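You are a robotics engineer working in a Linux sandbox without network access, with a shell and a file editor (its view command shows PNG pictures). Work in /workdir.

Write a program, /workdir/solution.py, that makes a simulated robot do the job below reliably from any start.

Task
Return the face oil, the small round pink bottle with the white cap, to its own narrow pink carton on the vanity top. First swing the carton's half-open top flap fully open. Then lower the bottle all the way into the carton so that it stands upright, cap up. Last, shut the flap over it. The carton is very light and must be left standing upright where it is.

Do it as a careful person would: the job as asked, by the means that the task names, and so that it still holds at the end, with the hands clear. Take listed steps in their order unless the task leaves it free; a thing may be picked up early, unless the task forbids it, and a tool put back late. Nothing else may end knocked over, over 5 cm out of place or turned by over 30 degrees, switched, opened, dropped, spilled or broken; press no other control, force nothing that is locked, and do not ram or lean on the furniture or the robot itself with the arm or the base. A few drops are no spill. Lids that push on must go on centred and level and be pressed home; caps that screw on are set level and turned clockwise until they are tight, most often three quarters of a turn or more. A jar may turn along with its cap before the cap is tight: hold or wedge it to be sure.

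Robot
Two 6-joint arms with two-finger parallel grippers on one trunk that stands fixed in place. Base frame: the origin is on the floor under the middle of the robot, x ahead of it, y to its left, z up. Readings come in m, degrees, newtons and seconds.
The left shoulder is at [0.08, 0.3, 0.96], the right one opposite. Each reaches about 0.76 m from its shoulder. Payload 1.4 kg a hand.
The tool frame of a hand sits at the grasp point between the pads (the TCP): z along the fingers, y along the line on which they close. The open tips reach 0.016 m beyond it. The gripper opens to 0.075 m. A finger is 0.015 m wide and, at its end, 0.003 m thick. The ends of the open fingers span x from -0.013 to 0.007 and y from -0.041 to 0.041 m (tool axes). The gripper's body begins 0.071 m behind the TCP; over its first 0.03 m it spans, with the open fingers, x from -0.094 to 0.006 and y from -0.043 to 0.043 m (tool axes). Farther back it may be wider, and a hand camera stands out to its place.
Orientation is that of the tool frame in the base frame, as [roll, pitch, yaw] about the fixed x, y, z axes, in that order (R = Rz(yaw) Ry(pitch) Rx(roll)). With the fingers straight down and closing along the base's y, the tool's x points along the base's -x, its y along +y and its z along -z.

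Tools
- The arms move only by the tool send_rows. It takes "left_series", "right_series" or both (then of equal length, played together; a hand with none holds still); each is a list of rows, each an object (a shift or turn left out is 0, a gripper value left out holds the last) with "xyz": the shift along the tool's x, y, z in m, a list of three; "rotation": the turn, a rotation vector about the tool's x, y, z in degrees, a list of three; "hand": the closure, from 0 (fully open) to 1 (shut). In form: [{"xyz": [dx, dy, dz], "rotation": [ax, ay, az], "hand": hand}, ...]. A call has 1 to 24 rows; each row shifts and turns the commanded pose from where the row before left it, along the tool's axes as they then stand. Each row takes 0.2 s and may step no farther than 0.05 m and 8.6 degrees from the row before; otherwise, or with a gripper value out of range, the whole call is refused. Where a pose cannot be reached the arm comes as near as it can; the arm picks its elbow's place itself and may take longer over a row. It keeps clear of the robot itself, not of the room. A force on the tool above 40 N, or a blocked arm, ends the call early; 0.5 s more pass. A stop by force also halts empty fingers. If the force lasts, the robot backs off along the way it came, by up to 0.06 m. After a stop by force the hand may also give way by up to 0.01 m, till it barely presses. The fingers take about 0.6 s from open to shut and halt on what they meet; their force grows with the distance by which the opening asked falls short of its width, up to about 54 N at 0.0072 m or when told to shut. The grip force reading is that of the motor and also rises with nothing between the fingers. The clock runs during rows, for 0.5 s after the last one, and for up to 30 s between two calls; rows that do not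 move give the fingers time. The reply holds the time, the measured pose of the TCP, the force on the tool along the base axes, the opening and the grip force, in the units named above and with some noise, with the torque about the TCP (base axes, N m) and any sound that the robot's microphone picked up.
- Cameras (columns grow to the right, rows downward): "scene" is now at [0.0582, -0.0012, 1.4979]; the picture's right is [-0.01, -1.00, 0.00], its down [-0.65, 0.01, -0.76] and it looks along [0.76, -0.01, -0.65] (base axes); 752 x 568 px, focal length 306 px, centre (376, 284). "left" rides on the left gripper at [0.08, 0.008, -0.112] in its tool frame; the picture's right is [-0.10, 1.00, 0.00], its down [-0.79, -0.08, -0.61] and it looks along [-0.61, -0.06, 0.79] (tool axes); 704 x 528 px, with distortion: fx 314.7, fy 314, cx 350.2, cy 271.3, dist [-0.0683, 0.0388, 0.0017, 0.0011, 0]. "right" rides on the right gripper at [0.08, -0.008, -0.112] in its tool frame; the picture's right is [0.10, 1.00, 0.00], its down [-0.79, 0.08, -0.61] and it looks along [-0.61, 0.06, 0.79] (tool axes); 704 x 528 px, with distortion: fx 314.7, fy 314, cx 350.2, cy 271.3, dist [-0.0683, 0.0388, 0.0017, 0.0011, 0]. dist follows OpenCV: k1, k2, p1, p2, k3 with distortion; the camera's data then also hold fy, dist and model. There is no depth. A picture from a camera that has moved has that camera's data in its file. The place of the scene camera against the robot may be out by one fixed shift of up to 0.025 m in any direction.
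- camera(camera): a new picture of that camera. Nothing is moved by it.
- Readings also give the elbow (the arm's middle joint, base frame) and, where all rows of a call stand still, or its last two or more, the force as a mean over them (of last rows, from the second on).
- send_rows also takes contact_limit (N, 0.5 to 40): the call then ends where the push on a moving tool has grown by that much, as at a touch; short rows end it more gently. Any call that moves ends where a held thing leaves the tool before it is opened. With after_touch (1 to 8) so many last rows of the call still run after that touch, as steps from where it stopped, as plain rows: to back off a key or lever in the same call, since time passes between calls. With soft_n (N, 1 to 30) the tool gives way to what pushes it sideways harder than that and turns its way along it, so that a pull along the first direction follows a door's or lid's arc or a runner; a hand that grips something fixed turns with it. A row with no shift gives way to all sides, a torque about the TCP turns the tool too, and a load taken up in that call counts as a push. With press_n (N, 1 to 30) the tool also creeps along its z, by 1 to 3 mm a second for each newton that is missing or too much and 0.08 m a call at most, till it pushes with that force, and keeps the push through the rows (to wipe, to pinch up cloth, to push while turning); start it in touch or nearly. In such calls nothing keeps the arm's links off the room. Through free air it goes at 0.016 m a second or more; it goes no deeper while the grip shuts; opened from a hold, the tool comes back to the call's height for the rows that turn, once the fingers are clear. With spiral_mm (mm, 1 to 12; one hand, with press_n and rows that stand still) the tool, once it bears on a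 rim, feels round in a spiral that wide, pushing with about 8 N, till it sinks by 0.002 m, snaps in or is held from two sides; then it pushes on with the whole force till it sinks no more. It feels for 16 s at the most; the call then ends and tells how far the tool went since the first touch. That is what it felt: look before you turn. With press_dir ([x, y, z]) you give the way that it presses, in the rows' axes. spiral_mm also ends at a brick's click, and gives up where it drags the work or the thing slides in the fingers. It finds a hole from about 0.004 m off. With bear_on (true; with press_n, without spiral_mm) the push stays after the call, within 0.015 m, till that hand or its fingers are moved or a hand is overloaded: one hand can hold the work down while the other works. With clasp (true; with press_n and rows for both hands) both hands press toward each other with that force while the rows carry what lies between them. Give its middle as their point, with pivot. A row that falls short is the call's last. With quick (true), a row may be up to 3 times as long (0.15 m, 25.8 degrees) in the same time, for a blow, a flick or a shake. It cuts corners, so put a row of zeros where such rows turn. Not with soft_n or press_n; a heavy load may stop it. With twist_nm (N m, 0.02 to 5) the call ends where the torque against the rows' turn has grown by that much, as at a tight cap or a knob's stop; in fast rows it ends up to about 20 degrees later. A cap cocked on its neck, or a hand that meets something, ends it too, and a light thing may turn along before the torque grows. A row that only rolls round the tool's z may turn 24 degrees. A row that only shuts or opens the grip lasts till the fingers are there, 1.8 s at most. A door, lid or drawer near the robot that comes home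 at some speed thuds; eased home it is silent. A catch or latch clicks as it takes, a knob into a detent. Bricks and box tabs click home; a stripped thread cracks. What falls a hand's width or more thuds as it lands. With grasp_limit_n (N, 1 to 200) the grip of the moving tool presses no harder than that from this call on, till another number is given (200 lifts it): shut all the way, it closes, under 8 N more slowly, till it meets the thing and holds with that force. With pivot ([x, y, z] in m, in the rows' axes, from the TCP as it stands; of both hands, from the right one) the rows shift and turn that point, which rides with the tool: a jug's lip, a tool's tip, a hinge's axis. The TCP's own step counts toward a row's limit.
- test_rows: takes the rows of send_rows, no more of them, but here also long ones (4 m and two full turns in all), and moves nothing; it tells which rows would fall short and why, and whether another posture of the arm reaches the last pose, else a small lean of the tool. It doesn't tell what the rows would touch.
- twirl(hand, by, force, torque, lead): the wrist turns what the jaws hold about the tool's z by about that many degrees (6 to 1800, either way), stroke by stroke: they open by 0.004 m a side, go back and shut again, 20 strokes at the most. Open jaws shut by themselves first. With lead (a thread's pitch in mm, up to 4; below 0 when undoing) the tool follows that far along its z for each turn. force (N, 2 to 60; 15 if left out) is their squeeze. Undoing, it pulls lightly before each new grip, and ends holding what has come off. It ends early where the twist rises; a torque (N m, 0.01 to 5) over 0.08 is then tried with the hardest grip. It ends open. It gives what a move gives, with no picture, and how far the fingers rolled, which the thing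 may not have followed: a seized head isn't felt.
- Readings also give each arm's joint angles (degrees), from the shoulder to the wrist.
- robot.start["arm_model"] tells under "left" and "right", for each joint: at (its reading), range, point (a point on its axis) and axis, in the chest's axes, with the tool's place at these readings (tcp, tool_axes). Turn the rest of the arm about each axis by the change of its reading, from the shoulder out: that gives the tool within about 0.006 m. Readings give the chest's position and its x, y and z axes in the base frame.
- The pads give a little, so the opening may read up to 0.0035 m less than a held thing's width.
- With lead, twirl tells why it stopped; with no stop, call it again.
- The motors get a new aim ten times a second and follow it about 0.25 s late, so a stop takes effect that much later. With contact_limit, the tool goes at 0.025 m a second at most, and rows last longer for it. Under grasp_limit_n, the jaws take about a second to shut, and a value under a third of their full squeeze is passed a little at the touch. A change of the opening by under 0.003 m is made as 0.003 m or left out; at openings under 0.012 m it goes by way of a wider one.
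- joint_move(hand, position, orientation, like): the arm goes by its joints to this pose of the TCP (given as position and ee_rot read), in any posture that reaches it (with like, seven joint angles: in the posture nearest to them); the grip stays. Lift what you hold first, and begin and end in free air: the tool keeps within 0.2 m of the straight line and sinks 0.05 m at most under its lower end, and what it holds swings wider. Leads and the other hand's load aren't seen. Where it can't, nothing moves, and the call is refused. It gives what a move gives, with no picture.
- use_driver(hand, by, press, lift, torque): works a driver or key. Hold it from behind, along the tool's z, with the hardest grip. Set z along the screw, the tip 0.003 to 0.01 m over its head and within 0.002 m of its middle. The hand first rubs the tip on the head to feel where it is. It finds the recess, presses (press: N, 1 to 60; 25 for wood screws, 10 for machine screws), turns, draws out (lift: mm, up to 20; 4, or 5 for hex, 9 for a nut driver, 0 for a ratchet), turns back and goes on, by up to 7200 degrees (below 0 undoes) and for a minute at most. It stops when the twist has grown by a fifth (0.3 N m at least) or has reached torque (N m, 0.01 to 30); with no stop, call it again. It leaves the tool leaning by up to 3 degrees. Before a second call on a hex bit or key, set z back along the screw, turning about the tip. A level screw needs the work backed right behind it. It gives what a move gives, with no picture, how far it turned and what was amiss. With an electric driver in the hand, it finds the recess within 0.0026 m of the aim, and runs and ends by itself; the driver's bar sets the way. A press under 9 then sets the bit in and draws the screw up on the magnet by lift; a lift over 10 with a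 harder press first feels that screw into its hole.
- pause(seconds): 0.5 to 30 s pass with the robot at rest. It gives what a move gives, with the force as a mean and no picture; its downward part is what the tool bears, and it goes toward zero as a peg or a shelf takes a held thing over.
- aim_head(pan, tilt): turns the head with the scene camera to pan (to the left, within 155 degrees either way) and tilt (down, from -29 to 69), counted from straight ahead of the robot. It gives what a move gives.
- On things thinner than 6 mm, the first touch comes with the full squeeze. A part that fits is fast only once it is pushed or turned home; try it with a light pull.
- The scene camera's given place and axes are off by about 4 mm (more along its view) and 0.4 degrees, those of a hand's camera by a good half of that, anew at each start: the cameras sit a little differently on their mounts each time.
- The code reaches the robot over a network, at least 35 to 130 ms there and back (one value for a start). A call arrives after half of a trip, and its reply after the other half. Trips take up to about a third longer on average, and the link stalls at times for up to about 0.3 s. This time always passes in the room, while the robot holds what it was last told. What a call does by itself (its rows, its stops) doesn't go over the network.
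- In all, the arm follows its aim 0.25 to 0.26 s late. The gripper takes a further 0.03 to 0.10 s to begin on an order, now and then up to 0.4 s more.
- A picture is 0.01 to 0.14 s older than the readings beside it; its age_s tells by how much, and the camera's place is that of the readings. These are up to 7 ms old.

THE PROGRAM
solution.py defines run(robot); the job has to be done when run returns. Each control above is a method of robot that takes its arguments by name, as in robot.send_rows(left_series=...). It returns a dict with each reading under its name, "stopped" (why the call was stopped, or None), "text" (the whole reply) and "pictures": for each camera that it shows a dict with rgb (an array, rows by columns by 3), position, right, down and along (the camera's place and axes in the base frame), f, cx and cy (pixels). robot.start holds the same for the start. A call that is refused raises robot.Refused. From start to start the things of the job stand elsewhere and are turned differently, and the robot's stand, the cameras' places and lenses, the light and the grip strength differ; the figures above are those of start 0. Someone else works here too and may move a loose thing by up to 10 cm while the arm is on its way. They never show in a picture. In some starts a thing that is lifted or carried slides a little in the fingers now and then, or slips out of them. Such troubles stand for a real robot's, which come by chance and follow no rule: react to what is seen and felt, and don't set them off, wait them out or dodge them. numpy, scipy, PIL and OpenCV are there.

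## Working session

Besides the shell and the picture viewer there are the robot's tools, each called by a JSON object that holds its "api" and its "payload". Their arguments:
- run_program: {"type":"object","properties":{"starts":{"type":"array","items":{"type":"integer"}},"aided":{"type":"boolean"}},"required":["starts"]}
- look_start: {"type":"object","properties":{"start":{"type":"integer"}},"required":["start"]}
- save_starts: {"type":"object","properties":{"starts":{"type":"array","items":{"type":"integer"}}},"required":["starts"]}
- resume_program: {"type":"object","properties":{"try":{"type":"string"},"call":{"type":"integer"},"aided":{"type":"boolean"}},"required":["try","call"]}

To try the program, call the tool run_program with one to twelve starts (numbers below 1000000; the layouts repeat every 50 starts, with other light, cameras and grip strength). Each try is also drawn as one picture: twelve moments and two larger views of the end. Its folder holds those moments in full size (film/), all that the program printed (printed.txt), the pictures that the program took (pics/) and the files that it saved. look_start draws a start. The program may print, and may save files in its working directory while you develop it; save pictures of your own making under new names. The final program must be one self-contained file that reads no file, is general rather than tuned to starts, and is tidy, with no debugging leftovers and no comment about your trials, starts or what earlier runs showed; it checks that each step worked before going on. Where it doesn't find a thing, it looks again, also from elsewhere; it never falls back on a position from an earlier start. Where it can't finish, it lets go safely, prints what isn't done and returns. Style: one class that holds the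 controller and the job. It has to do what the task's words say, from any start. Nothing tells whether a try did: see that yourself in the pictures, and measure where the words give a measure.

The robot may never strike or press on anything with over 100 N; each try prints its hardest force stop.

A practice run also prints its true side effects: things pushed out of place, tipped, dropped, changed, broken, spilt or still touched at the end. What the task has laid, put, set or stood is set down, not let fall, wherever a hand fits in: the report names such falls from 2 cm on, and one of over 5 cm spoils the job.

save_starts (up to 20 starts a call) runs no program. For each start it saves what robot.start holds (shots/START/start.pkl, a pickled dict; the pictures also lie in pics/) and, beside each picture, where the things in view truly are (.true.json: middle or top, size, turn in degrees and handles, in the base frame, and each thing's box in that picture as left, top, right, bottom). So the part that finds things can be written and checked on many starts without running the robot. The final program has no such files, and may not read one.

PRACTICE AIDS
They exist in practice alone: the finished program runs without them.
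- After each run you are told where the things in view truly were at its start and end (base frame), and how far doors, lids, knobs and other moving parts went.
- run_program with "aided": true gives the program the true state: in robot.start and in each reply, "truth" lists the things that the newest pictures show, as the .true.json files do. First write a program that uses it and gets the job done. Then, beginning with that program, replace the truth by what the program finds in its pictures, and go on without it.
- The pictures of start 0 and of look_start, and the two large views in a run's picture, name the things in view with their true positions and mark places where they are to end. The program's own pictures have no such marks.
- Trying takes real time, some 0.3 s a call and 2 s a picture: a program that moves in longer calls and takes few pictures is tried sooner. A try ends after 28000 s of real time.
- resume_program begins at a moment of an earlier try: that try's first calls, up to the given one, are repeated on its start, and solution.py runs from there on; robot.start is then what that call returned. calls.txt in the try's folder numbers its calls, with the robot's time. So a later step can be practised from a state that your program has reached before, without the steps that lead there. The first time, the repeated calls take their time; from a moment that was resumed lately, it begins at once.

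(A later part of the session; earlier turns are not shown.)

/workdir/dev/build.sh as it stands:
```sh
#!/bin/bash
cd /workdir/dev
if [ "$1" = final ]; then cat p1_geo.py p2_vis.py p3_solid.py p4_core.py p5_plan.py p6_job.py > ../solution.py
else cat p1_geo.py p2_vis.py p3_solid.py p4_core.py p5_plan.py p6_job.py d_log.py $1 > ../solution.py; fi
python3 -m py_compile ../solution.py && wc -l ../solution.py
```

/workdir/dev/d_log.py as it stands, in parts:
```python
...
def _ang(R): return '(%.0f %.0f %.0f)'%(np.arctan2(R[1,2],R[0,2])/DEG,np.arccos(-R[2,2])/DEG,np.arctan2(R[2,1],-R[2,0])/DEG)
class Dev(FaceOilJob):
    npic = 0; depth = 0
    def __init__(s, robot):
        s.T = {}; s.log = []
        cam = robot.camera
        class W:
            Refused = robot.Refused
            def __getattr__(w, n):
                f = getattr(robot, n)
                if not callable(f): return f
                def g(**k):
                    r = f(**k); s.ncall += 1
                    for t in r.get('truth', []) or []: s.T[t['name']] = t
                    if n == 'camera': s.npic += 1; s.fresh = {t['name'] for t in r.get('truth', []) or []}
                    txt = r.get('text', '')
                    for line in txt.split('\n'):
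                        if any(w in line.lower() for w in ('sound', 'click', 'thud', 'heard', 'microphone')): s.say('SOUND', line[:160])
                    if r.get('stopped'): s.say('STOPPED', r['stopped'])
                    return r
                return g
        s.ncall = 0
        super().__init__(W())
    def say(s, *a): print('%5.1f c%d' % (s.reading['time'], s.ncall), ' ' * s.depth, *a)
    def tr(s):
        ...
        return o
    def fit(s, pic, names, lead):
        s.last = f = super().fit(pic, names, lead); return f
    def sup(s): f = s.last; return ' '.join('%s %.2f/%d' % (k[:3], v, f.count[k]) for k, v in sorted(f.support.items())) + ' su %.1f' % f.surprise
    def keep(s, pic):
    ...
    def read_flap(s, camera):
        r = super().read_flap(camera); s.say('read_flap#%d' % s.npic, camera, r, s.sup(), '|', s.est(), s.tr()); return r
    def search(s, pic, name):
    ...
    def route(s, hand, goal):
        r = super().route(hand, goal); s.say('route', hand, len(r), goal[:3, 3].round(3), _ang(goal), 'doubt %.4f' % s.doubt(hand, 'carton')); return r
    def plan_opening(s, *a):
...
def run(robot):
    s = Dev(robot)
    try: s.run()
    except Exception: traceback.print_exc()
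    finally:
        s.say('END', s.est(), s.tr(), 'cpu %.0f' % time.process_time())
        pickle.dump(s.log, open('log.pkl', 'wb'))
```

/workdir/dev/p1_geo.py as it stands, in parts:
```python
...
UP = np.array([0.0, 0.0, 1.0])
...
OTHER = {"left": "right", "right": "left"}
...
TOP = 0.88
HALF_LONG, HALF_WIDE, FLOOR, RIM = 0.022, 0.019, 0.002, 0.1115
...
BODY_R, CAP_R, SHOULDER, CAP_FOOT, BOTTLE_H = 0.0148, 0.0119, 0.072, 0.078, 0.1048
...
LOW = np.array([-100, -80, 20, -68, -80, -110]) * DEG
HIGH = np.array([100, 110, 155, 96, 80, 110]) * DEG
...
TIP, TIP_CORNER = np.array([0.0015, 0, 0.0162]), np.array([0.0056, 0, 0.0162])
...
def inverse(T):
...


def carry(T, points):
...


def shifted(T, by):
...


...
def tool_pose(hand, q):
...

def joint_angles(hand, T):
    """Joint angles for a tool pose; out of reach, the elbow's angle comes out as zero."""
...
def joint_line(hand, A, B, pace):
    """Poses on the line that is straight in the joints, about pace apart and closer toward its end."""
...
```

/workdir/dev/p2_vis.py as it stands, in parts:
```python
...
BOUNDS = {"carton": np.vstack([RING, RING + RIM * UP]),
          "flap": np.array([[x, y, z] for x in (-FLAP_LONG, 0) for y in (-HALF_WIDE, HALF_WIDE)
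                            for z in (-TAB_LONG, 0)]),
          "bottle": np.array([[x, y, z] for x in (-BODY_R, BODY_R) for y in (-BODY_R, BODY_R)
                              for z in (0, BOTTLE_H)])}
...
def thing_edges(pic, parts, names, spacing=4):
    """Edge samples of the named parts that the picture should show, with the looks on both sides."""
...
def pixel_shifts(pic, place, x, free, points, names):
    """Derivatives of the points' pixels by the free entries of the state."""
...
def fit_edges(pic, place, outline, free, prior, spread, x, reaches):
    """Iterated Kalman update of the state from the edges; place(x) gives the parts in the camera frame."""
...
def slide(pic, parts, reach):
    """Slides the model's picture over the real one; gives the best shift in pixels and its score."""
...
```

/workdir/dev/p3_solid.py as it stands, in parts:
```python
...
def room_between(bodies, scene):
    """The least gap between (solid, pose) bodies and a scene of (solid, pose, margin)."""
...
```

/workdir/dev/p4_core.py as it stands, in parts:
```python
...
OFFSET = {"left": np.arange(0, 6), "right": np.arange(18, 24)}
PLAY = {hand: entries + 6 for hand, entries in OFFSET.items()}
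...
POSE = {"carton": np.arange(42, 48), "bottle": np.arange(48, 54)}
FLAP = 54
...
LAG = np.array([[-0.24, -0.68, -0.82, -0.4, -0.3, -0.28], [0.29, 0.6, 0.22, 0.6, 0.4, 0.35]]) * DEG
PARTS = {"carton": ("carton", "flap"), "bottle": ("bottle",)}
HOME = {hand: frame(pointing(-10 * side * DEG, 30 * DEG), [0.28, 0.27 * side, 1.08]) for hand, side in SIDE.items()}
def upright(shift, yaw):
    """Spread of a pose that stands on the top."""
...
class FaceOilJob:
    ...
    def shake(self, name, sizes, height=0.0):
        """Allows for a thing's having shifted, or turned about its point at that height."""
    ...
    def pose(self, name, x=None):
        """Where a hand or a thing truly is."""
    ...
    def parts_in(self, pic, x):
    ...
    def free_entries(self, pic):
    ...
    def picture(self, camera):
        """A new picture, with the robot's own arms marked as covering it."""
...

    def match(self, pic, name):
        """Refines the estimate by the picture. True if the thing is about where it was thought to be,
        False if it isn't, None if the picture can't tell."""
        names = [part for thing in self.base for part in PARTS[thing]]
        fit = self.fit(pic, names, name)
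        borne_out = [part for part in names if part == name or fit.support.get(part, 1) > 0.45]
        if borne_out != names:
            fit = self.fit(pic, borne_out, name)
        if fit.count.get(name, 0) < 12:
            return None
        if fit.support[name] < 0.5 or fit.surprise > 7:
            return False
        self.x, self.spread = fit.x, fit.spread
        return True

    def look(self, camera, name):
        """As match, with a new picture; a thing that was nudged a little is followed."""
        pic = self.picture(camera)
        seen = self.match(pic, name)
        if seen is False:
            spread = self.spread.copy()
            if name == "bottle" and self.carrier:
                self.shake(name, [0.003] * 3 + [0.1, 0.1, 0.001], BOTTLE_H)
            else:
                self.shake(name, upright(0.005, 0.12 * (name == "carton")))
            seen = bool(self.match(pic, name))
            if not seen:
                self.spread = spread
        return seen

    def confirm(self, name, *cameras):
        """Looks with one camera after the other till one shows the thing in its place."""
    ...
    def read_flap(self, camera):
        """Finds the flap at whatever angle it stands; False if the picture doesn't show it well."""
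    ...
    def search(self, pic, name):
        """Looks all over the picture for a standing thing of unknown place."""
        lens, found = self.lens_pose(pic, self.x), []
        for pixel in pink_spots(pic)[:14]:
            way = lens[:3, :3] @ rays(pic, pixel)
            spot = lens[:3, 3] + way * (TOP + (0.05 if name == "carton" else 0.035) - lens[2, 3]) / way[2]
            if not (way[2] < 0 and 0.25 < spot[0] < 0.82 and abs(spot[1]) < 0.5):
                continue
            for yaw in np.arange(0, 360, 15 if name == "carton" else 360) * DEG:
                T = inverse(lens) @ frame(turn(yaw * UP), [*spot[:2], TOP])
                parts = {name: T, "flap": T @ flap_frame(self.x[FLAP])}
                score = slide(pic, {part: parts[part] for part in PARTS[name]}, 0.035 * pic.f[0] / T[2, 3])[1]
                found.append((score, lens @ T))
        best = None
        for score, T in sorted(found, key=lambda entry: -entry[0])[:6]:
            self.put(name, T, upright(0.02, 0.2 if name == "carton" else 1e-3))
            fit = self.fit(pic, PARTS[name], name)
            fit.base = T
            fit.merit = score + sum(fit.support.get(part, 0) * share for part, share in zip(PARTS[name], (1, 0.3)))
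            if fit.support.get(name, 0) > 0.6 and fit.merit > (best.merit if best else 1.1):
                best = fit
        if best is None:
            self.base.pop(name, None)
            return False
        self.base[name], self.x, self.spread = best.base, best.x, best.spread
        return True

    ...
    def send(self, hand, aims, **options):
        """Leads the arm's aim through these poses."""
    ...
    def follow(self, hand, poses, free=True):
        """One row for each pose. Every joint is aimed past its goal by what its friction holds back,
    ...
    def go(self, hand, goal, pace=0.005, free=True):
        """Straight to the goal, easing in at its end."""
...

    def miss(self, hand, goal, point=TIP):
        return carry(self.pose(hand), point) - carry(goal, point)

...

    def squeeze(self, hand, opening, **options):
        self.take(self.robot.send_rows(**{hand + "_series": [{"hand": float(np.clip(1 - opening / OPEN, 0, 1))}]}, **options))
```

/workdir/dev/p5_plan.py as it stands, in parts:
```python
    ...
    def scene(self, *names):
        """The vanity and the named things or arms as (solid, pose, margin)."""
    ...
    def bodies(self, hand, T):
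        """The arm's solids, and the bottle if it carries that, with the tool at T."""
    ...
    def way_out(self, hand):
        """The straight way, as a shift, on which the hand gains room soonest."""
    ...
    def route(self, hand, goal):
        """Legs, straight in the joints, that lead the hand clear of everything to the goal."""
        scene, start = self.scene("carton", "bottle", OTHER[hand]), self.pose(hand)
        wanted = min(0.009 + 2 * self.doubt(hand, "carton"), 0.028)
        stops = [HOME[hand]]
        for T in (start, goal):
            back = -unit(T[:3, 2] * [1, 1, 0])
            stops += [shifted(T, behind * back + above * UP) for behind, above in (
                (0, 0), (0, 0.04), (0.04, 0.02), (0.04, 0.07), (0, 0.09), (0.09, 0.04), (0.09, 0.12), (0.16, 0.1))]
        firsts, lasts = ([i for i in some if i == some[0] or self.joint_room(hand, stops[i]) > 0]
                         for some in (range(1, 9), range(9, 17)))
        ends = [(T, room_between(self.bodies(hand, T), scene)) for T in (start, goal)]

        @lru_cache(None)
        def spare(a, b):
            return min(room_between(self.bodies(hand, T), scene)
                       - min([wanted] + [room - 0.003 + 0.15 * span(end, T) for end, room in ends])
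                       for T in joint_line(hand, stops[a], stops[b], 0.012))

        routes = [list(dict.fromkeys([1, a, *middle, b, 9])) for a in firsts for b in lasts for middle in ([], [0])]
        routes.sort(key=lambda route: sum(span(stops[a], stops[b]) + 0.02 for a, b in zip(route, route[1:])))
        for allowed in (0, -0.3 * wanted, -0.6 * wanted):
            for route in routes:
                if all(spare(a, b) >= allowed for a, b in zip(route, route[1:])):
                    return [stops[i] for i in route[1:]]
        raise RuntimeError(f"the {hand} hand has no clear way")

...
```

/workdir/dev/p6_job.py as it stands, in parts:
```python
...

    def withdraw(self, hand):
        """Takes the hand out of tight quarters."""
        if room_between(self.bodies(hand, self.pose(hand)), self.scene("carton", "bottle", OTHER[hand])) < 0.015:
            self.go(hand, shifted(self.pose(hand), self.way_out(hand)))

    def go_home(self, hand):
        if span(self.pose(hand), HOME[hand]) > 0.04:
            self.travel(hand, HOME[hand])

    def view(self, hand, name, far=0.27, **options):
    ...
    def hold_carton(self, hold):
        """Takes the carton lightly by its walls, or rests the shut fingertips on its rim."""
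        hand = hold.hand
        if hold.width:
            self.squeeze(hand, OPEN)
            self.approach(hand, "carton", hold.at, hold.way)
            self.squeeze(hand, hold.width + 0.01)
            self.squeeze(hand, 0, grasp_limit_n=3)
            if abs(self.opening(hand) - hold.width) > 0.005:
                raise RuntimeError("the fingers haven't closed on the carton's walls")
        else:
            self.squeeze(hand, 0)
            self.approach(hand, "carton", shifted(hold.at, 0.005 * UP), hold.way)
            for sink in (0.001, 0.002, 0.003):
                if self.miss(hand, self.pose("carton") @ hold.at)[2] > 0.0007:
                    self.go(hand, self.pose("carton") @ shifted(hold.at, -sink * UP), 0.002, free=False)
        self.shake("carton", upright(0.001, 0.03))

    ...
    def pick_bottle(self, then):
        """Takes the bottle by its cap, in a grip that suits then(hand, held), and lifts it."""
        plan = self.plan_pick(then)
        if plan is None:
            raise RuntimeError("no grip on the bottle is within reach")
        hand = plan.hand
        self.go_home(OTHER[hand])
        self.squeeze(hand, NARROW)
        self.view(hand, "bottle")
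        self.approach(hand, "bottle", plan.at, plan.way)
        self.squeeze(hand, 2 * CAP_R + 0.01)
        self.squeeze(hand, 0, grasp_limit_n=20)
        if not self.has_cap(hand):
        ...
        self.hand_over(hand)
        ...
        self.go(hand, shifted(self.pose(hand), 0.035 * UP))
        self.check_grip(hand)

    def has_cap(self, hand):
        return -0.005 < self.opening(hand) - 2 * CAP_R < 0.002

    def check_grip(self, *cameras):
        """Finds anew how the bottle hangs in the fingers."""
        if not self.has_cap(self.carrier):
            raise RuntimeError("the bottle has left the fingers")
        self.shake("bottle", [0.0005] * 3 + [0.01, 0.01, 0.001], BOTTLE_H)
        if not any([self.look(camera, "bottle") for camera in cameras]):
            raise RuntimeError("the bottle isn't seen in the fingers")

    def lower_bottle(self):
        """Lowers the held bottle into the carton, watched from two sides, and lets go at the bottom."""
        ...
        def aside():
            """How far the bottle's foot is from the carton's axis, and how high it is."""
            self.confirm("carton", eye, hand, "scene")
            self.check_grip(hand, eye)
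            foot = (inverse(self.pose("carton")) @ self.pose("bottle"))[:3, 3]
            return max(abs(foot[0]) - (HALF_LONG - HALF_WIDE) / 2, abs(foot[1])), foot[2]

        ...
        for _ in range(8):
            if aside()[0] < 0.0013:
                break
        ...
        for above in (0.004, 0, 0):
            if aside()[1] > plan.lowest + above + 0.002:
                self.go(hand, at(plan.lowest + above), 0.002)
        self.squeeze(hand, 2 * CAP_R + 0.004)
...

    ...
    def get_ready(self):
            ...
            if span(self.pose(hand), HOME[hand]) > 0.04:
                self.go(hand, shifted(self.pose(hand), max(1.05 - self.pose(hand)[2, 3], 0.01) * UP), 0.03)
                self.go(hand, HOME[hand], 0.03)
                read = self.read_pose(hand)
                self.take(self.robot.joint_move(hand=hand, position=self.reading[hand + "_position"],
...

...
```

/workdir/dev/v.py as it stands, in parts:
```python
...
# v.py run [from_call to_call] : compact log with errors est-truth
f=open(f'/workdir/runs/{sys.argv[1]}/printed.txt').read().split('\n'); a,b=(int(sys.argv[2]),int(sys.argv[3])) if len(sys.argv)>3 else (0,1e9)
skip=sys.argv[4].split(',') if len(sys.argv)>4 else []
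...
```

```bash
cd /workdir/dev; cat > ed.py <<'EOF'
import re
def sub(f,a,b):
    p='/workdir/dev/'+f; s=open(p).read(); assert s.count(a)==1,(f,a[:60],s.count(a)); open(p,'w').write(s.replace(a,b))
def redef(f,name,new):
    p='/workdir/dev/'+f; s=open(p).read()
    m=re.search(r'^( *)def '+name+r'\(.*?(?=^(?:\1def |\1# ---|\1@|\S)|\Z)',s,re.S|re.M) if new.startswith(' ') or new=='' else re.search(r'^()def '+name+r'\(.*?(?=^\S|\Z)',s,re.S|re.M)
    assert m,name
    tail=re.search(r'\n*\Z',m[0])[0]
    open(p,'w').write(s[:m.start()]+(new.rstrip('\n')+tail if new else '')+s[m.end():])
EOF
python3 - <<'EOF'
from ed import *
redef('p4_core.py','doubt','''    def doubt(self, hand):
        """How unsure the hand's place is against the carton's, as a length."""
        def apart(x):
            return self.pose(hand, x)[:3, 3] - (self.pose("carton", x)[:3, 3] if "carton" in self.base else 0)
        J = np.column_stack([apart(self.x + 1e-6 * step) - apart(self.x) for step in np.eye(FLAP + 1)]) / 1e-6
        return np.sqrt(np.linalg.eigvalsh(J @ self.spread @ J.T)[2])
''')
sub('p5_plan.py','self.doubt(hand, "carton")','self.doubt(hand)')
sub('d_log.py',"s.doubt(hand, 'carton')",'s.doubt(hand)')
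redef('p4_core.py','fit','''    def fit(self, pic, names, lead, spin=0.0):
        """Fits the named parts to the picture, after sliding the thing `lead` to where it is seen."""
        x = self.x.copy()
        x[POSE[lead][5]] += spin
        place, free = (lambda state: self.parts_in(pic, state)), self.free_entries(pic)
        parts = place(x)
        J = pixel_shifts(pic, place, x, free, BOUNDS[lead].mean(0)[None], np.array([lead]))[0]
        doubt = J @ self.spread @ J.T
        reach = min(3 * np.sqrt(np.linalg.eigvalsh(doubt)[1]), 160)
        if reach > 9 and not (lead == "bottle" and self.carrier):
            shift, _ = slide(pic, {part: parts[part] for part in PARTS[lead]}, reach)
            x += self.spread @ J.T @ np.linalg.solve(doubt + np.eye(2), shift)
        reaches, spacing = ((4, 3, 2, 2), 2.5) if pic.camera == "scene" else ((9, 6, 4, 3, 2, 2), 4)
        fit = fit_edges(pic, place, lambda parts: thing_edges(pic, parts, names, spacing),
                        free, self.x, self.spread, x, reaches)
        borne_out = [part for part in names if part == lead or fit.support.get(part, 1) > 0.45]
        if len(borne_out) < len(names) and fit.support.get(lead, 0) > 0.3:
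            better = self.fit(pic, borne_out, lead, spin)
            better.support = {**fit.support, **better.support}
            return better
        fit.merit = fit.support.get(lead, 0) - 0.06 * max(fit.surprise - 3.5, 0)
        return fit
''')
redef('p4_core.py','match','''    def match(self, pic, name):
        """Refines the estimate by the picture, following a thing that was nudged a little. True if the thing
        is about where it was thought to be, False if it isn't, None if the picture can't tell."""
        names, spread = [part for thing in self.base for part in PARTS[thing]], self.spread.copy()
        fit = self.fit(pic, names, name)
        if fit.count.get(name, 0) < 12:
            return None
        if fit.merit < 0.68:
            if name == "bottle" and self.carrier:
                self.shake(name, [0.003] * 3 + [0.1, 0.1, 0.001], BOTTLE_H)
            else:
                self.shake(name, upright(0.006, 0.15 * (name == "carton")))
            nudged = max((self.fit(pic, names, name, spin) for spin in ((0, -0.2, 0.2) if name == "carton" else (0,))),
                         key=lambda other: other.merit * (other.count.get(name, 0) >= 12))
            self.spread = spread
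            if nudged.merit > max(fit.merit + 0.08, 0.6) and nudged.count[name] >= 12:
                fit = nudged
        if fit.merit < 0.52:
            return False
        self.x, self.spread = fit.x, fit.spread
        return True
''')
redef('p4_core.py','look','''    def look(self, camera, name):
        return self.match(self.picture(camera), name)
''')
sub('p4_core.py','''            fit.base = T
            fit.merit = score + sum(fit.support.get(part, 0) * share for part, share in zip(PARTS[name], (1, 0.3)))
''','''            fit.base, fit.merit = T, fit.merit + score + 0.3 * fit.support.get("flap", 0)
''')
sub('p4_core.py','''    def miss(self''','''    def lean(self, hand, force):
        """Bears down with the fingertips: each soft joint is aimed as far ahead as its share of the force asks."""
        arm = self.arms[hand]
        heights = [carry(tool_pose(hand, arm.angles + step), TIP)[2] for step in 1e-6 * np.eye(7, 6)]
        torque = force * (heights[6] - np.array(heights[:6])) / 1e-6
        friction = arm.lag.mean(0) + np.clip(torque / 0.05, -1, 1) * np.diff(arm.lag, axis=0)[0] / 2
        aims = np.linspace(joint_angles(hand, arm.aim), arm.angles + friction + torque / STIFFNESS, 9)[1:]
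        self.send(hand, [tool_pose(hand, np.clip(q, LOW, HIGH)) for q in aims])

    def miss(self''')
sub('p4_core.py','PARTS = {','STIFFNESS = np.array([80, 80, 80, 10, 10, 10])\nPARTS = {')
sub('p6_job.py','''            for sink in (0.001, 0.002, 0.003):
                if self.miss(hand, self.pose("carton") @ hold.at)[2] > 0.0007:
                    self.go(hand, self.pose("carton") @ shifted(hold.at, -sink * UP), 0.002, free=False)
''','''            self.go(hand, self.pose("carton") @ shifted(hold.at, -0.003 * UP), 0.002, free=False)
            self.lean(hand, 3)
            if abs(self.miss(hand, self.pose("carton") @ hold.at)[2]) > 0.006:
                raise RuntimeError("the fingertips haven't come to rest on the carton's rim")
''')
redef('p6_job.py','withdraw','''    def withdraw(self, hand):
        """Takes the hand out of tight quarters; a bottle in the carton's mouth comes straight up first."""
        if self.carrier == hand and "carton" in self.base:
            foot = (inverse(self.pose("carton")) @ self.pose("bottle"))[:3, 3]
            if np.hypot(*foot[:2]) < 0.02 and foot[2] < RIM + 0.015:
                self.go(hand, shifted(self.pose(hand), (RIM + 0.02 - foot[2]) * UP), 0.004)
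        if room_between(self.bodies(hand, self.pose(hand)), self.scene("carton", "bottle", OTHER[hand])) < 0.015:
            self.go(hand, shifted(self.pose(hand), self.way_out(hand)))
''')
redef('p6_job.py','check_grip','''    def check_grip(self, *cameras):
        """Finds anew how the bottle hangs in the fingers, where it shows."""
        if not self.has_cap(self.carrier):
            raise RuntimeError("the bottle has left the fingers")
        self.shake("bottle", [0.0003] * 3 + [0.004, 0.004, 0.001], BOTTLE_H)
        seen = [self.look(camera, "bottle") for camera in cameras]
        if False in seen and True not in seen:
            raise RuntimeError("the bottle isn't seen in the fingers")
''')
sub('p6_job.py','''            self.confirm("carton", eye, hand, "scene")
            self.check_grip(hand, eye)
''','''            self.check_grip(hand)
            self.confirm("carton", eye, hand, "scene")
''')
sub('p6_job.py','''            if aside()[1] > plan.lowest + above + 0.002:
''','''            if self.pose("bottle")[2, 3] - TOP > plan.lowest + above + 0.002:
''')
sub('p6_job.py','''            """How far the bottle's foot is from the carton's axis, and how high it is."""''','''            """Looks from both sides: how far the bottle's foot is from the carton's axis."""''')
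sub('p6_job.py','abs(foot[1])), foot[2]','abs(foot[1]))')
sub('p6_job.py','aside()[0] <','aside() <')
sub('p6_job.py','''                self.go(hand, shifted(self.pose(hand), max(1.05 - self.pose(hand)[2, 3], 0.01) * UP), 0.03)
                self.go(hand, HOME[hand], 0.03)
''','''                self.go(hand, shifted(self.pose(hand), max(TOP + 0.09 - self.pose(hand)[2, 3], 0.01) * UP), 0.03)
                self.follow(hand, joint_line(hand, self.pose(hand), HOME[hand], 0.03))
''')
sub('d_log.py','''    def squeeze(''','''    def follow(s, hand, poses, free=True):
        a = s.arms[hand]; before, a0, lag = a.angles.copy(), joint_angles(hand, a.aim), a.lag.copy()
        G = np.array([joint_angles(hand, T) - s.x[OFFSET[hand]] - s.x[PLAY[hand]] for T in poses])
        super().follow(hand, poses, free); s.moves.append((hand, free, before, a0, lag, G, joint_angles(hand, a.aim), a.angles.copy()))
    def lean(s, hand, force):
        P = s.pose(hand); super().lean(hand, force); s.say('lean', hand, force, 'moved', (s.miss(hand, P) * 1e3).round(1), 'F', s.reading[hand + '_ft_force'])
    def squeeze(''')
sub('d_log.py','s.log = []','s.log = []; s.moves = []')
sub('d_log.py',"pickle.dump(s.log, open('log.pkl', 'wb'))","pickle.dump(s.log, open('log.pkl', 'wb')); pickle.dump(s.moves, open('moves.pkl', 'wb'))")
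sub('d_log.py','''    def fit(s, pic, names, lead):
        s.last = f = super().fit(pic, names, lead); return f''','''    def fit(s, *a):
        f = super().fit(*a); s.fits.append(f); return f
    def match(s, pic, name):
        s.fits = []; r = super().match(pic, name); s.last = ([f for f in s.fits if f.x is s.x] or s.fits)[0]; s.nf = len(s.fits); return r''')
sub('d_log.py',"v, f.count[k]) for k, v in sorted(f.support.items())) + ' su %.1f' % f.surprise","v, f.count.get(k, 0)) for k, v in sorted(f.support.items())) + ' su %.1f' % f.surprise + '*' * (s.nf > 2)")
sub('d_log.py',"npic = 0; depth = 0","npic = 0; depth = 0; fits = []; nf = 0")
sub('d_log.py',"r = super().read_flap(camera); s.say(","r = super().read_flap(camera); s.last = ([f for f in s.fits if f.x is s.x] or s.fits)[0]; s.say(")
# keep the console quiet: log goes to a file
sub('d_log.py',"    def say(s, *a): print('%5.1f c%d' % (s.reading['time'], s.ncall), ' ' * s.depth, *a)","    def say(s, *a): print('%5.1f c%d' % (s.reading['time'], s.ncall), ' ' * s.depth, *a, file=LOG, flush=True)")
sub('d_log.py',"class Dev(","LOG = open('say.txt', 'w')\n_print = print\ndef print(*a, **k):\n    _print(*a, **k)\n    if 'file' not in k: _print(*a, file=LOG, flush=True)\nclass Dev(")
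sub('v.py',"printed.txt","say.txt")
EOF
./build.sh
```

```text
1533 ../solution.py
```

{"api": "run_program", "payload": {"starts": [24,3], "aided": true}}

```text
start 24: the program ran to its end; ended at 248 s after 144 calls; force stops 0; side effects: none; picture: runs/018_start24/film.png
truly, at the start (base frame, m): face oil box flap middle [0.606, 0.102, 1.009], turned to 45.0 degrees (shut 0.0, open 160.0); face oil bottle middle [0.621, 0.164, 0.922], turned -88.0 degrees; oil box top [0.604, 0.105, 0.882], turned -155.0 degrees; mirror cord middle [0.441, -0.417, 0.887]; mirror light knob middle [0.509, -0.315, 0.918], turned to 0.0 degrees (shut 0.0, open 90.0); makeup mirror middle [0.538, -0.358, 1.03], turned -146.0 degrees; tissue box middle [0.466, -0.53, 0.936], turned -90.0 degrees; right vanity drawer middle [0.572, -0.333, 0.752], slid to 0.0 (shut 0.0, open 0.36); mirror plug middle [0.592, -0.451, 0.888], turned -108.0 degrees; cat toy pack middle [0.556, -0.538, 0.964], turned -98.0 degrees; face oil cap middle [0.621, 0.164, 0.971], turned -88.0 degrees; face oil box middle [0.604, 0.105, 0.936], turned -155.0 degrees; catnip tube middle [0.6, -0.503, 0.938], turned -120.0 degrees; rose mist bottle middle [0.664, -0.342, 0.933], turned -125.0 degrees; paper towel roll middle [0.635, -0.2, 1.021], turned 110.0 degrees; makeup mirror head middle [0.538, -0.358, 1.173], turned to 37.0 degrees (shut -20.0, open 200.0)
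truly, at the end (base frame, m): face oil box flap middle [0.603, 0.108, 0.991], turned to -0.0 degrees (shut 0.0, open 160.0); oil box top [0.605, 0.105, 0.882], turned -155.0 degrees; mirror light knob middle [0.509, -0.315, 0.918], turned to 0.0 degrees (shut 0.0, open 90.0); makeup mirror head middle [0.538, -0.358, 1.173], turned to 37.0 degrees (shut -20.0, open 200.0); mirror cord middle [0.441, -0.417, 0.887]; makeup mirror middle [0.538, -0.358, 1.03], turned -146.0 degrees; tissue box middle [0.466, -0.53, 0.936], turned -90.0 degrees; night light middle [0.379, -0.582, 1.218], turned 180.0 degrees; paper towel roll middle [0.635, -0.2, 1.021], turned 110.0 degrees; face oil box middle [0.605, 0.105, 0.936], turned -155.0 degrees; rose mist cap middle [0.664, -0.342, 0.992], turned -125.0 degrees; catnip cap middle [0.6, -0.503, 0.994], turned -120.0 degrees; mirror plug middle [0.592, -0.451, 0.888], turned -108.0 degrees; cat toy pack middle [0.556, -0.538, 0.964], turned -98.0 degrees; rose mist bottle middle [0.664, -0.342, 0.933], turned -125.0 degrees; catnip tube middle [0.6, -0.503, 0.938], turned -120.0 degrees
truly, parts that move: face oil box flap turns from 0 (shut) to 160 (open) degrees: 45 at the start, -0 to 160 on the way, -0 at the end; mirror light knob turns from 0 (shut) to 90 (open) degrees: 0 at the start, 0 to 0 on the way, 0 at the end; right vanity drawer slides from 0 (shut) to 360 (open) mm: 0 at the start, 0 to 0 on the way, 0 at the end; makeup mirror head turns from -20 (shut) to 200 (open) degrees: 37 at the start, 37 to 37 on the way, 37 at the end; black body mist spray button slides from 0 (shut) to 5 (open) mm: -0 at the start, -0 to -0 on the way, -0 at the end; pink lotion spray button slides from 0 (shut) to 5 (open) mm: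 -0 at the start, -0 to -0 on the way, -0 at the end; cold tap lever turns from 0 (shut) to 75 (open) degrees: 0 at the start, 0 to 0 on the way, 0 at the end
Done.

start 3: the program ran to its end; ended at 324 s after 180 calls; force stops 0; side effects: none; picture: runs/018_start3/film.png
truly, at the start (base frame, m): face oil box flap middle [0.507, -0.018, 1.009], turned to 45.0 degrees (shut 0.0, open 160.0); face oil bottle middle [0.542, 0.114, 0.922], turned -177.0 degrees; oil box top [0.51, -0.015, 0.882], turned 133.0 degrees; mirror cord middle [0.391, -0.417, 0.887]; makeup mirror middle [0.488, -0.358, 1.03], turned -146.0 degrees; right vanity drawer middle [0.522, -0.333, 0.752], slid to 0.0 (shut 0.0, open 0.36); tissue box middle [0.416, -0.53, 0.936], turned -90.0 degrees; face oil cap middle [0.542, 0.114, 0.971], turned -177.0 degrees; mirror plug middle [0.542, -0.451, 0.888], turned -108.0 degrees; face oil box middle [0.51, -0.015, 0.936], turned 133.0 degrees; paper towel roll middle [0.585, -0.2, 1.021], turned 110.0 degrees; rose mist bottle middle [0.614, -0.342, 0.933], turned -125.0 degrees; rose mist cap middle [0.614, -0.342, 0.992], turned -125.0 degrees; cat toy pack middle [0.506, -0.538, 0.964], turned -98.0 degrees; catnip tube middle [0.55, -0.503, 0.938], turned -120.0 degrees; makeup mirror head middle [0.488, -0.358, 1.173], turned to 37.0 degrees (shut -20.0, open 200.0)
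truly, at the end (base frame, m): face oil box flap middle [0.512, -0.012, 0.991], turned to -0.0 degrees (shut 0.0, open 160.0); oil box top [0.51, -0.014, 0.882], turned 133.0 degrees; makeup mirror head middle [0.488, -0.358, 1.173], turned to 37.0 degrees (shut -20.0, open 200.0); mirror light knob middle [0.459, -0.315, 0.918], turned to 0.0 degrees (shut 0.0, open 90.0); mirror cord middle [0.391, -0.417, 0.887]; makeup mirror middle [0.488, -0.358, 1.03], turned -146.0 degrees; paper towel roll middle [0.585, -0.2, 1.021], turned 110.0 degrees; tissue box middle [0.416, -0.53, 0.936], turned -90.0 degrees; rose mist cap middle [0.614, -0.342, 0.992], turned -125.0 degrees; catnip cap middle [0.55, -0.503, 0.994], turned -120.0 degrees; mirror plug middle [0.542, -0.451, 0.888], turned -108.0 degrees; face oil box middle [0.51, -0.014, 0.936], turned 133.0 degrees; rose mist bottle middle [0.614, -0.342, 0.933], turned -125.0 degrees; catnip tube middle [0.55, -0.503, 0.938], turned -120.0 degrees; eye wash box flap middle [0.653, -0.308, 0.991], turned to -0.0 degrees (shut 0.0, open 160.0); cat toy pack middle [0.506, -0.538, 0.964], turned -98.0 degrees
truly, parts that move: face oil box flap turns from 0 (shut) to 160 (open) degrees: 45 at the start, -0 to 160 on the way, -0 at the end; right vanity drawer slides from 0 (shut) to 360 (open) mm: 0 at the start, 0 to 0 on the way, 0 at the end; makeup mirror head turns from -20 (shut) to 200 (open) degrees: 37 at the start, 37 to 37 on the way, 37 at the end; eye wash box flap turns from 0 (shut) to 160 (open) degrees: -0 at the start, -0 to -0 on the way, -0 at the end; mirror light knob turns from 0 (shut) to 90 (open) degrees: 0 at the start, 0 to 0 on the way, 0 at the end; pink lotion spray button slides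 from 0 (shut) to 5 (open) mm: -0 at the start, -0 to -0 on the way, -0 at the end; black body mist spray button slides from 0 (shut) to 5 (open) mm: -0 at the start, -0 to -0 on the way, -0 at the end; hair mist spray button slides from 0 (shut) to 5 (open) mm: -0 at the start, -0 to -0 on the way, -0 at the end
Done.
```

```bash
cd /workdir/dev; python3 v.py 018_start24 96 200 'route' | cut -c1-120 | grep -v '^c[0-9]* #' | cut -c1-100; python3 v.py 018_start24 120 200 | grep -E '#' | cut -c1-90 | tail -n 10
```

```text
c98 go L [0.5933 .1082 1.0586] miss [-0. -1.4 1.5] F [-1.9, 1.0, 1.2]
c101 go L [0.593 .1084 1.0315] miss [0.7 1.1 .8] F [-0.2, -1.3, 1.9]
c104 go L [0.5927 .1086 1.01 ] miss [-0.4 -1.8 -0.8] F [-3.1, 2.1, 1.0]
c107 go L [0.5927 .1087 1.005 ] miss [ .5 .4 -0.1] F [-1.3, -0.4, 1.7]
c108 go L [0.5927 .1087 1.001 ] miss [-0.6 -0. -0.9] F [-0.5, -0.6, 1.7]
c109 squeeze L .0278 .0282 .0
c110 go L [0.5828 .111 1.03 ] miss [ 1.8 -0.5 6.5] F [0.4, .6, -3.2]
c110 >> shut_flap
c110 PLAN shut 0 c0.8 R push(90 84 40)
c114 >> push_flap
c115 squeeze R 0 .0 40.6
c118 go R [0.5826 .039 .9891] miss [-0.7 -1. -2.3] F [-4.0, -2.2, -0.7]
c120 go R [0.5937 .0445 .9891] miss [ . -0.6 -0.8] F [-3.0, -1.6, -0.9]
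c122 go R [0.599 .0471 .9891] miss [-0.9 -1.1 -2.8] F [-7.8, -4.4, .7]
c124 go R [0.599 .0472 .9891] miss [-0.5 -1.2 -1.4] F [-5.1, -3.5, -1.2]
c137 SOUND heard: thud
c137 go R [0.5755 .0992 .9978] miss [-0.9 2.7 2.4] F [-2.0, -2.3, 1.0]
c137 >> leave_flap
c138 go R [0.5755 .0992 1.0058] miss [ .5 .8 -3.1] F [-3.8, -2.8, -2.4]
c139 go R [0.5783 .0866 1.0403] miss [ .7 .8 -0.6] F [0.0, 1.5, -1.6]
c142 read_flap#61 L True c.89/165 f.95/23 su .2 fl -0/-0 box-4+4 -0° @605,105,-65 t0 bot-4+4+1 z2 t0
Done.
c144 END flap -0.1 box [0.6011 .1085] -65.1 bot [0.6012 .1092 .9246] .1 | T flap -0.0 box [0.605, .1

c123 #52 R c c.98/163 f.87/28 su .7 fl 160/160 box-2+2 +0° @604,105,-66 t0 bot-3+3+1 z2 t0
c126 #53 L c b.99/6 c.84/158 f.76/26 su 1.2 fl 126/130 box-3+1 -0° @605,105,-65 t0 bot-3+2
c127 #54 R c c.98/165 f.90/6 su 2.5 fl 130/130 box-3+1 -0° @605,105,-65 t0 bot-3+2+1 z2 t0
c129 #55 L c b.96/7 c.80/157 f.83/20 su .3 fl 78/78 box-3+1 +0° @605,105,-65 t0 bot-3+2+1 
c130 #56 R c c.99/117 f.78/49 su .8 fl 79/78 box-3+1 -0° @605,105,-65 t0 bot-3+2+0 z2 t0/0
c132 #57 L c b.91/7 c.78/158 f.80/22 su 1.5 fl 47/47 box-3+2 +0° @605,105,-65 t0 bot-3+2+1
c133 #58 R c c.95/245 f.71/45 su 2.0 fl 47/47 box-3+2 -0° @605,105,-65 t0 bot-3+2+1 z2 t0/
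c135 #59 L c c.77/144 f.82/21 su 1.6 fl 1/2 box-3+2 +1° @605,105,-65 t0 bot-3+2+1 z2 t1/0
c136 #60 R c c.94/234 f.78/14 su 3.2 fl 1/2 box-4+2 -0° @605,105,-65 t0 bot-3+3+1 z2 t0/0
c142 read_flap#61 L True c.89/165 f.95/23 su .2 fl -0/-0 box-4+4 -0° @605,105,-65 t0 bot-4
```

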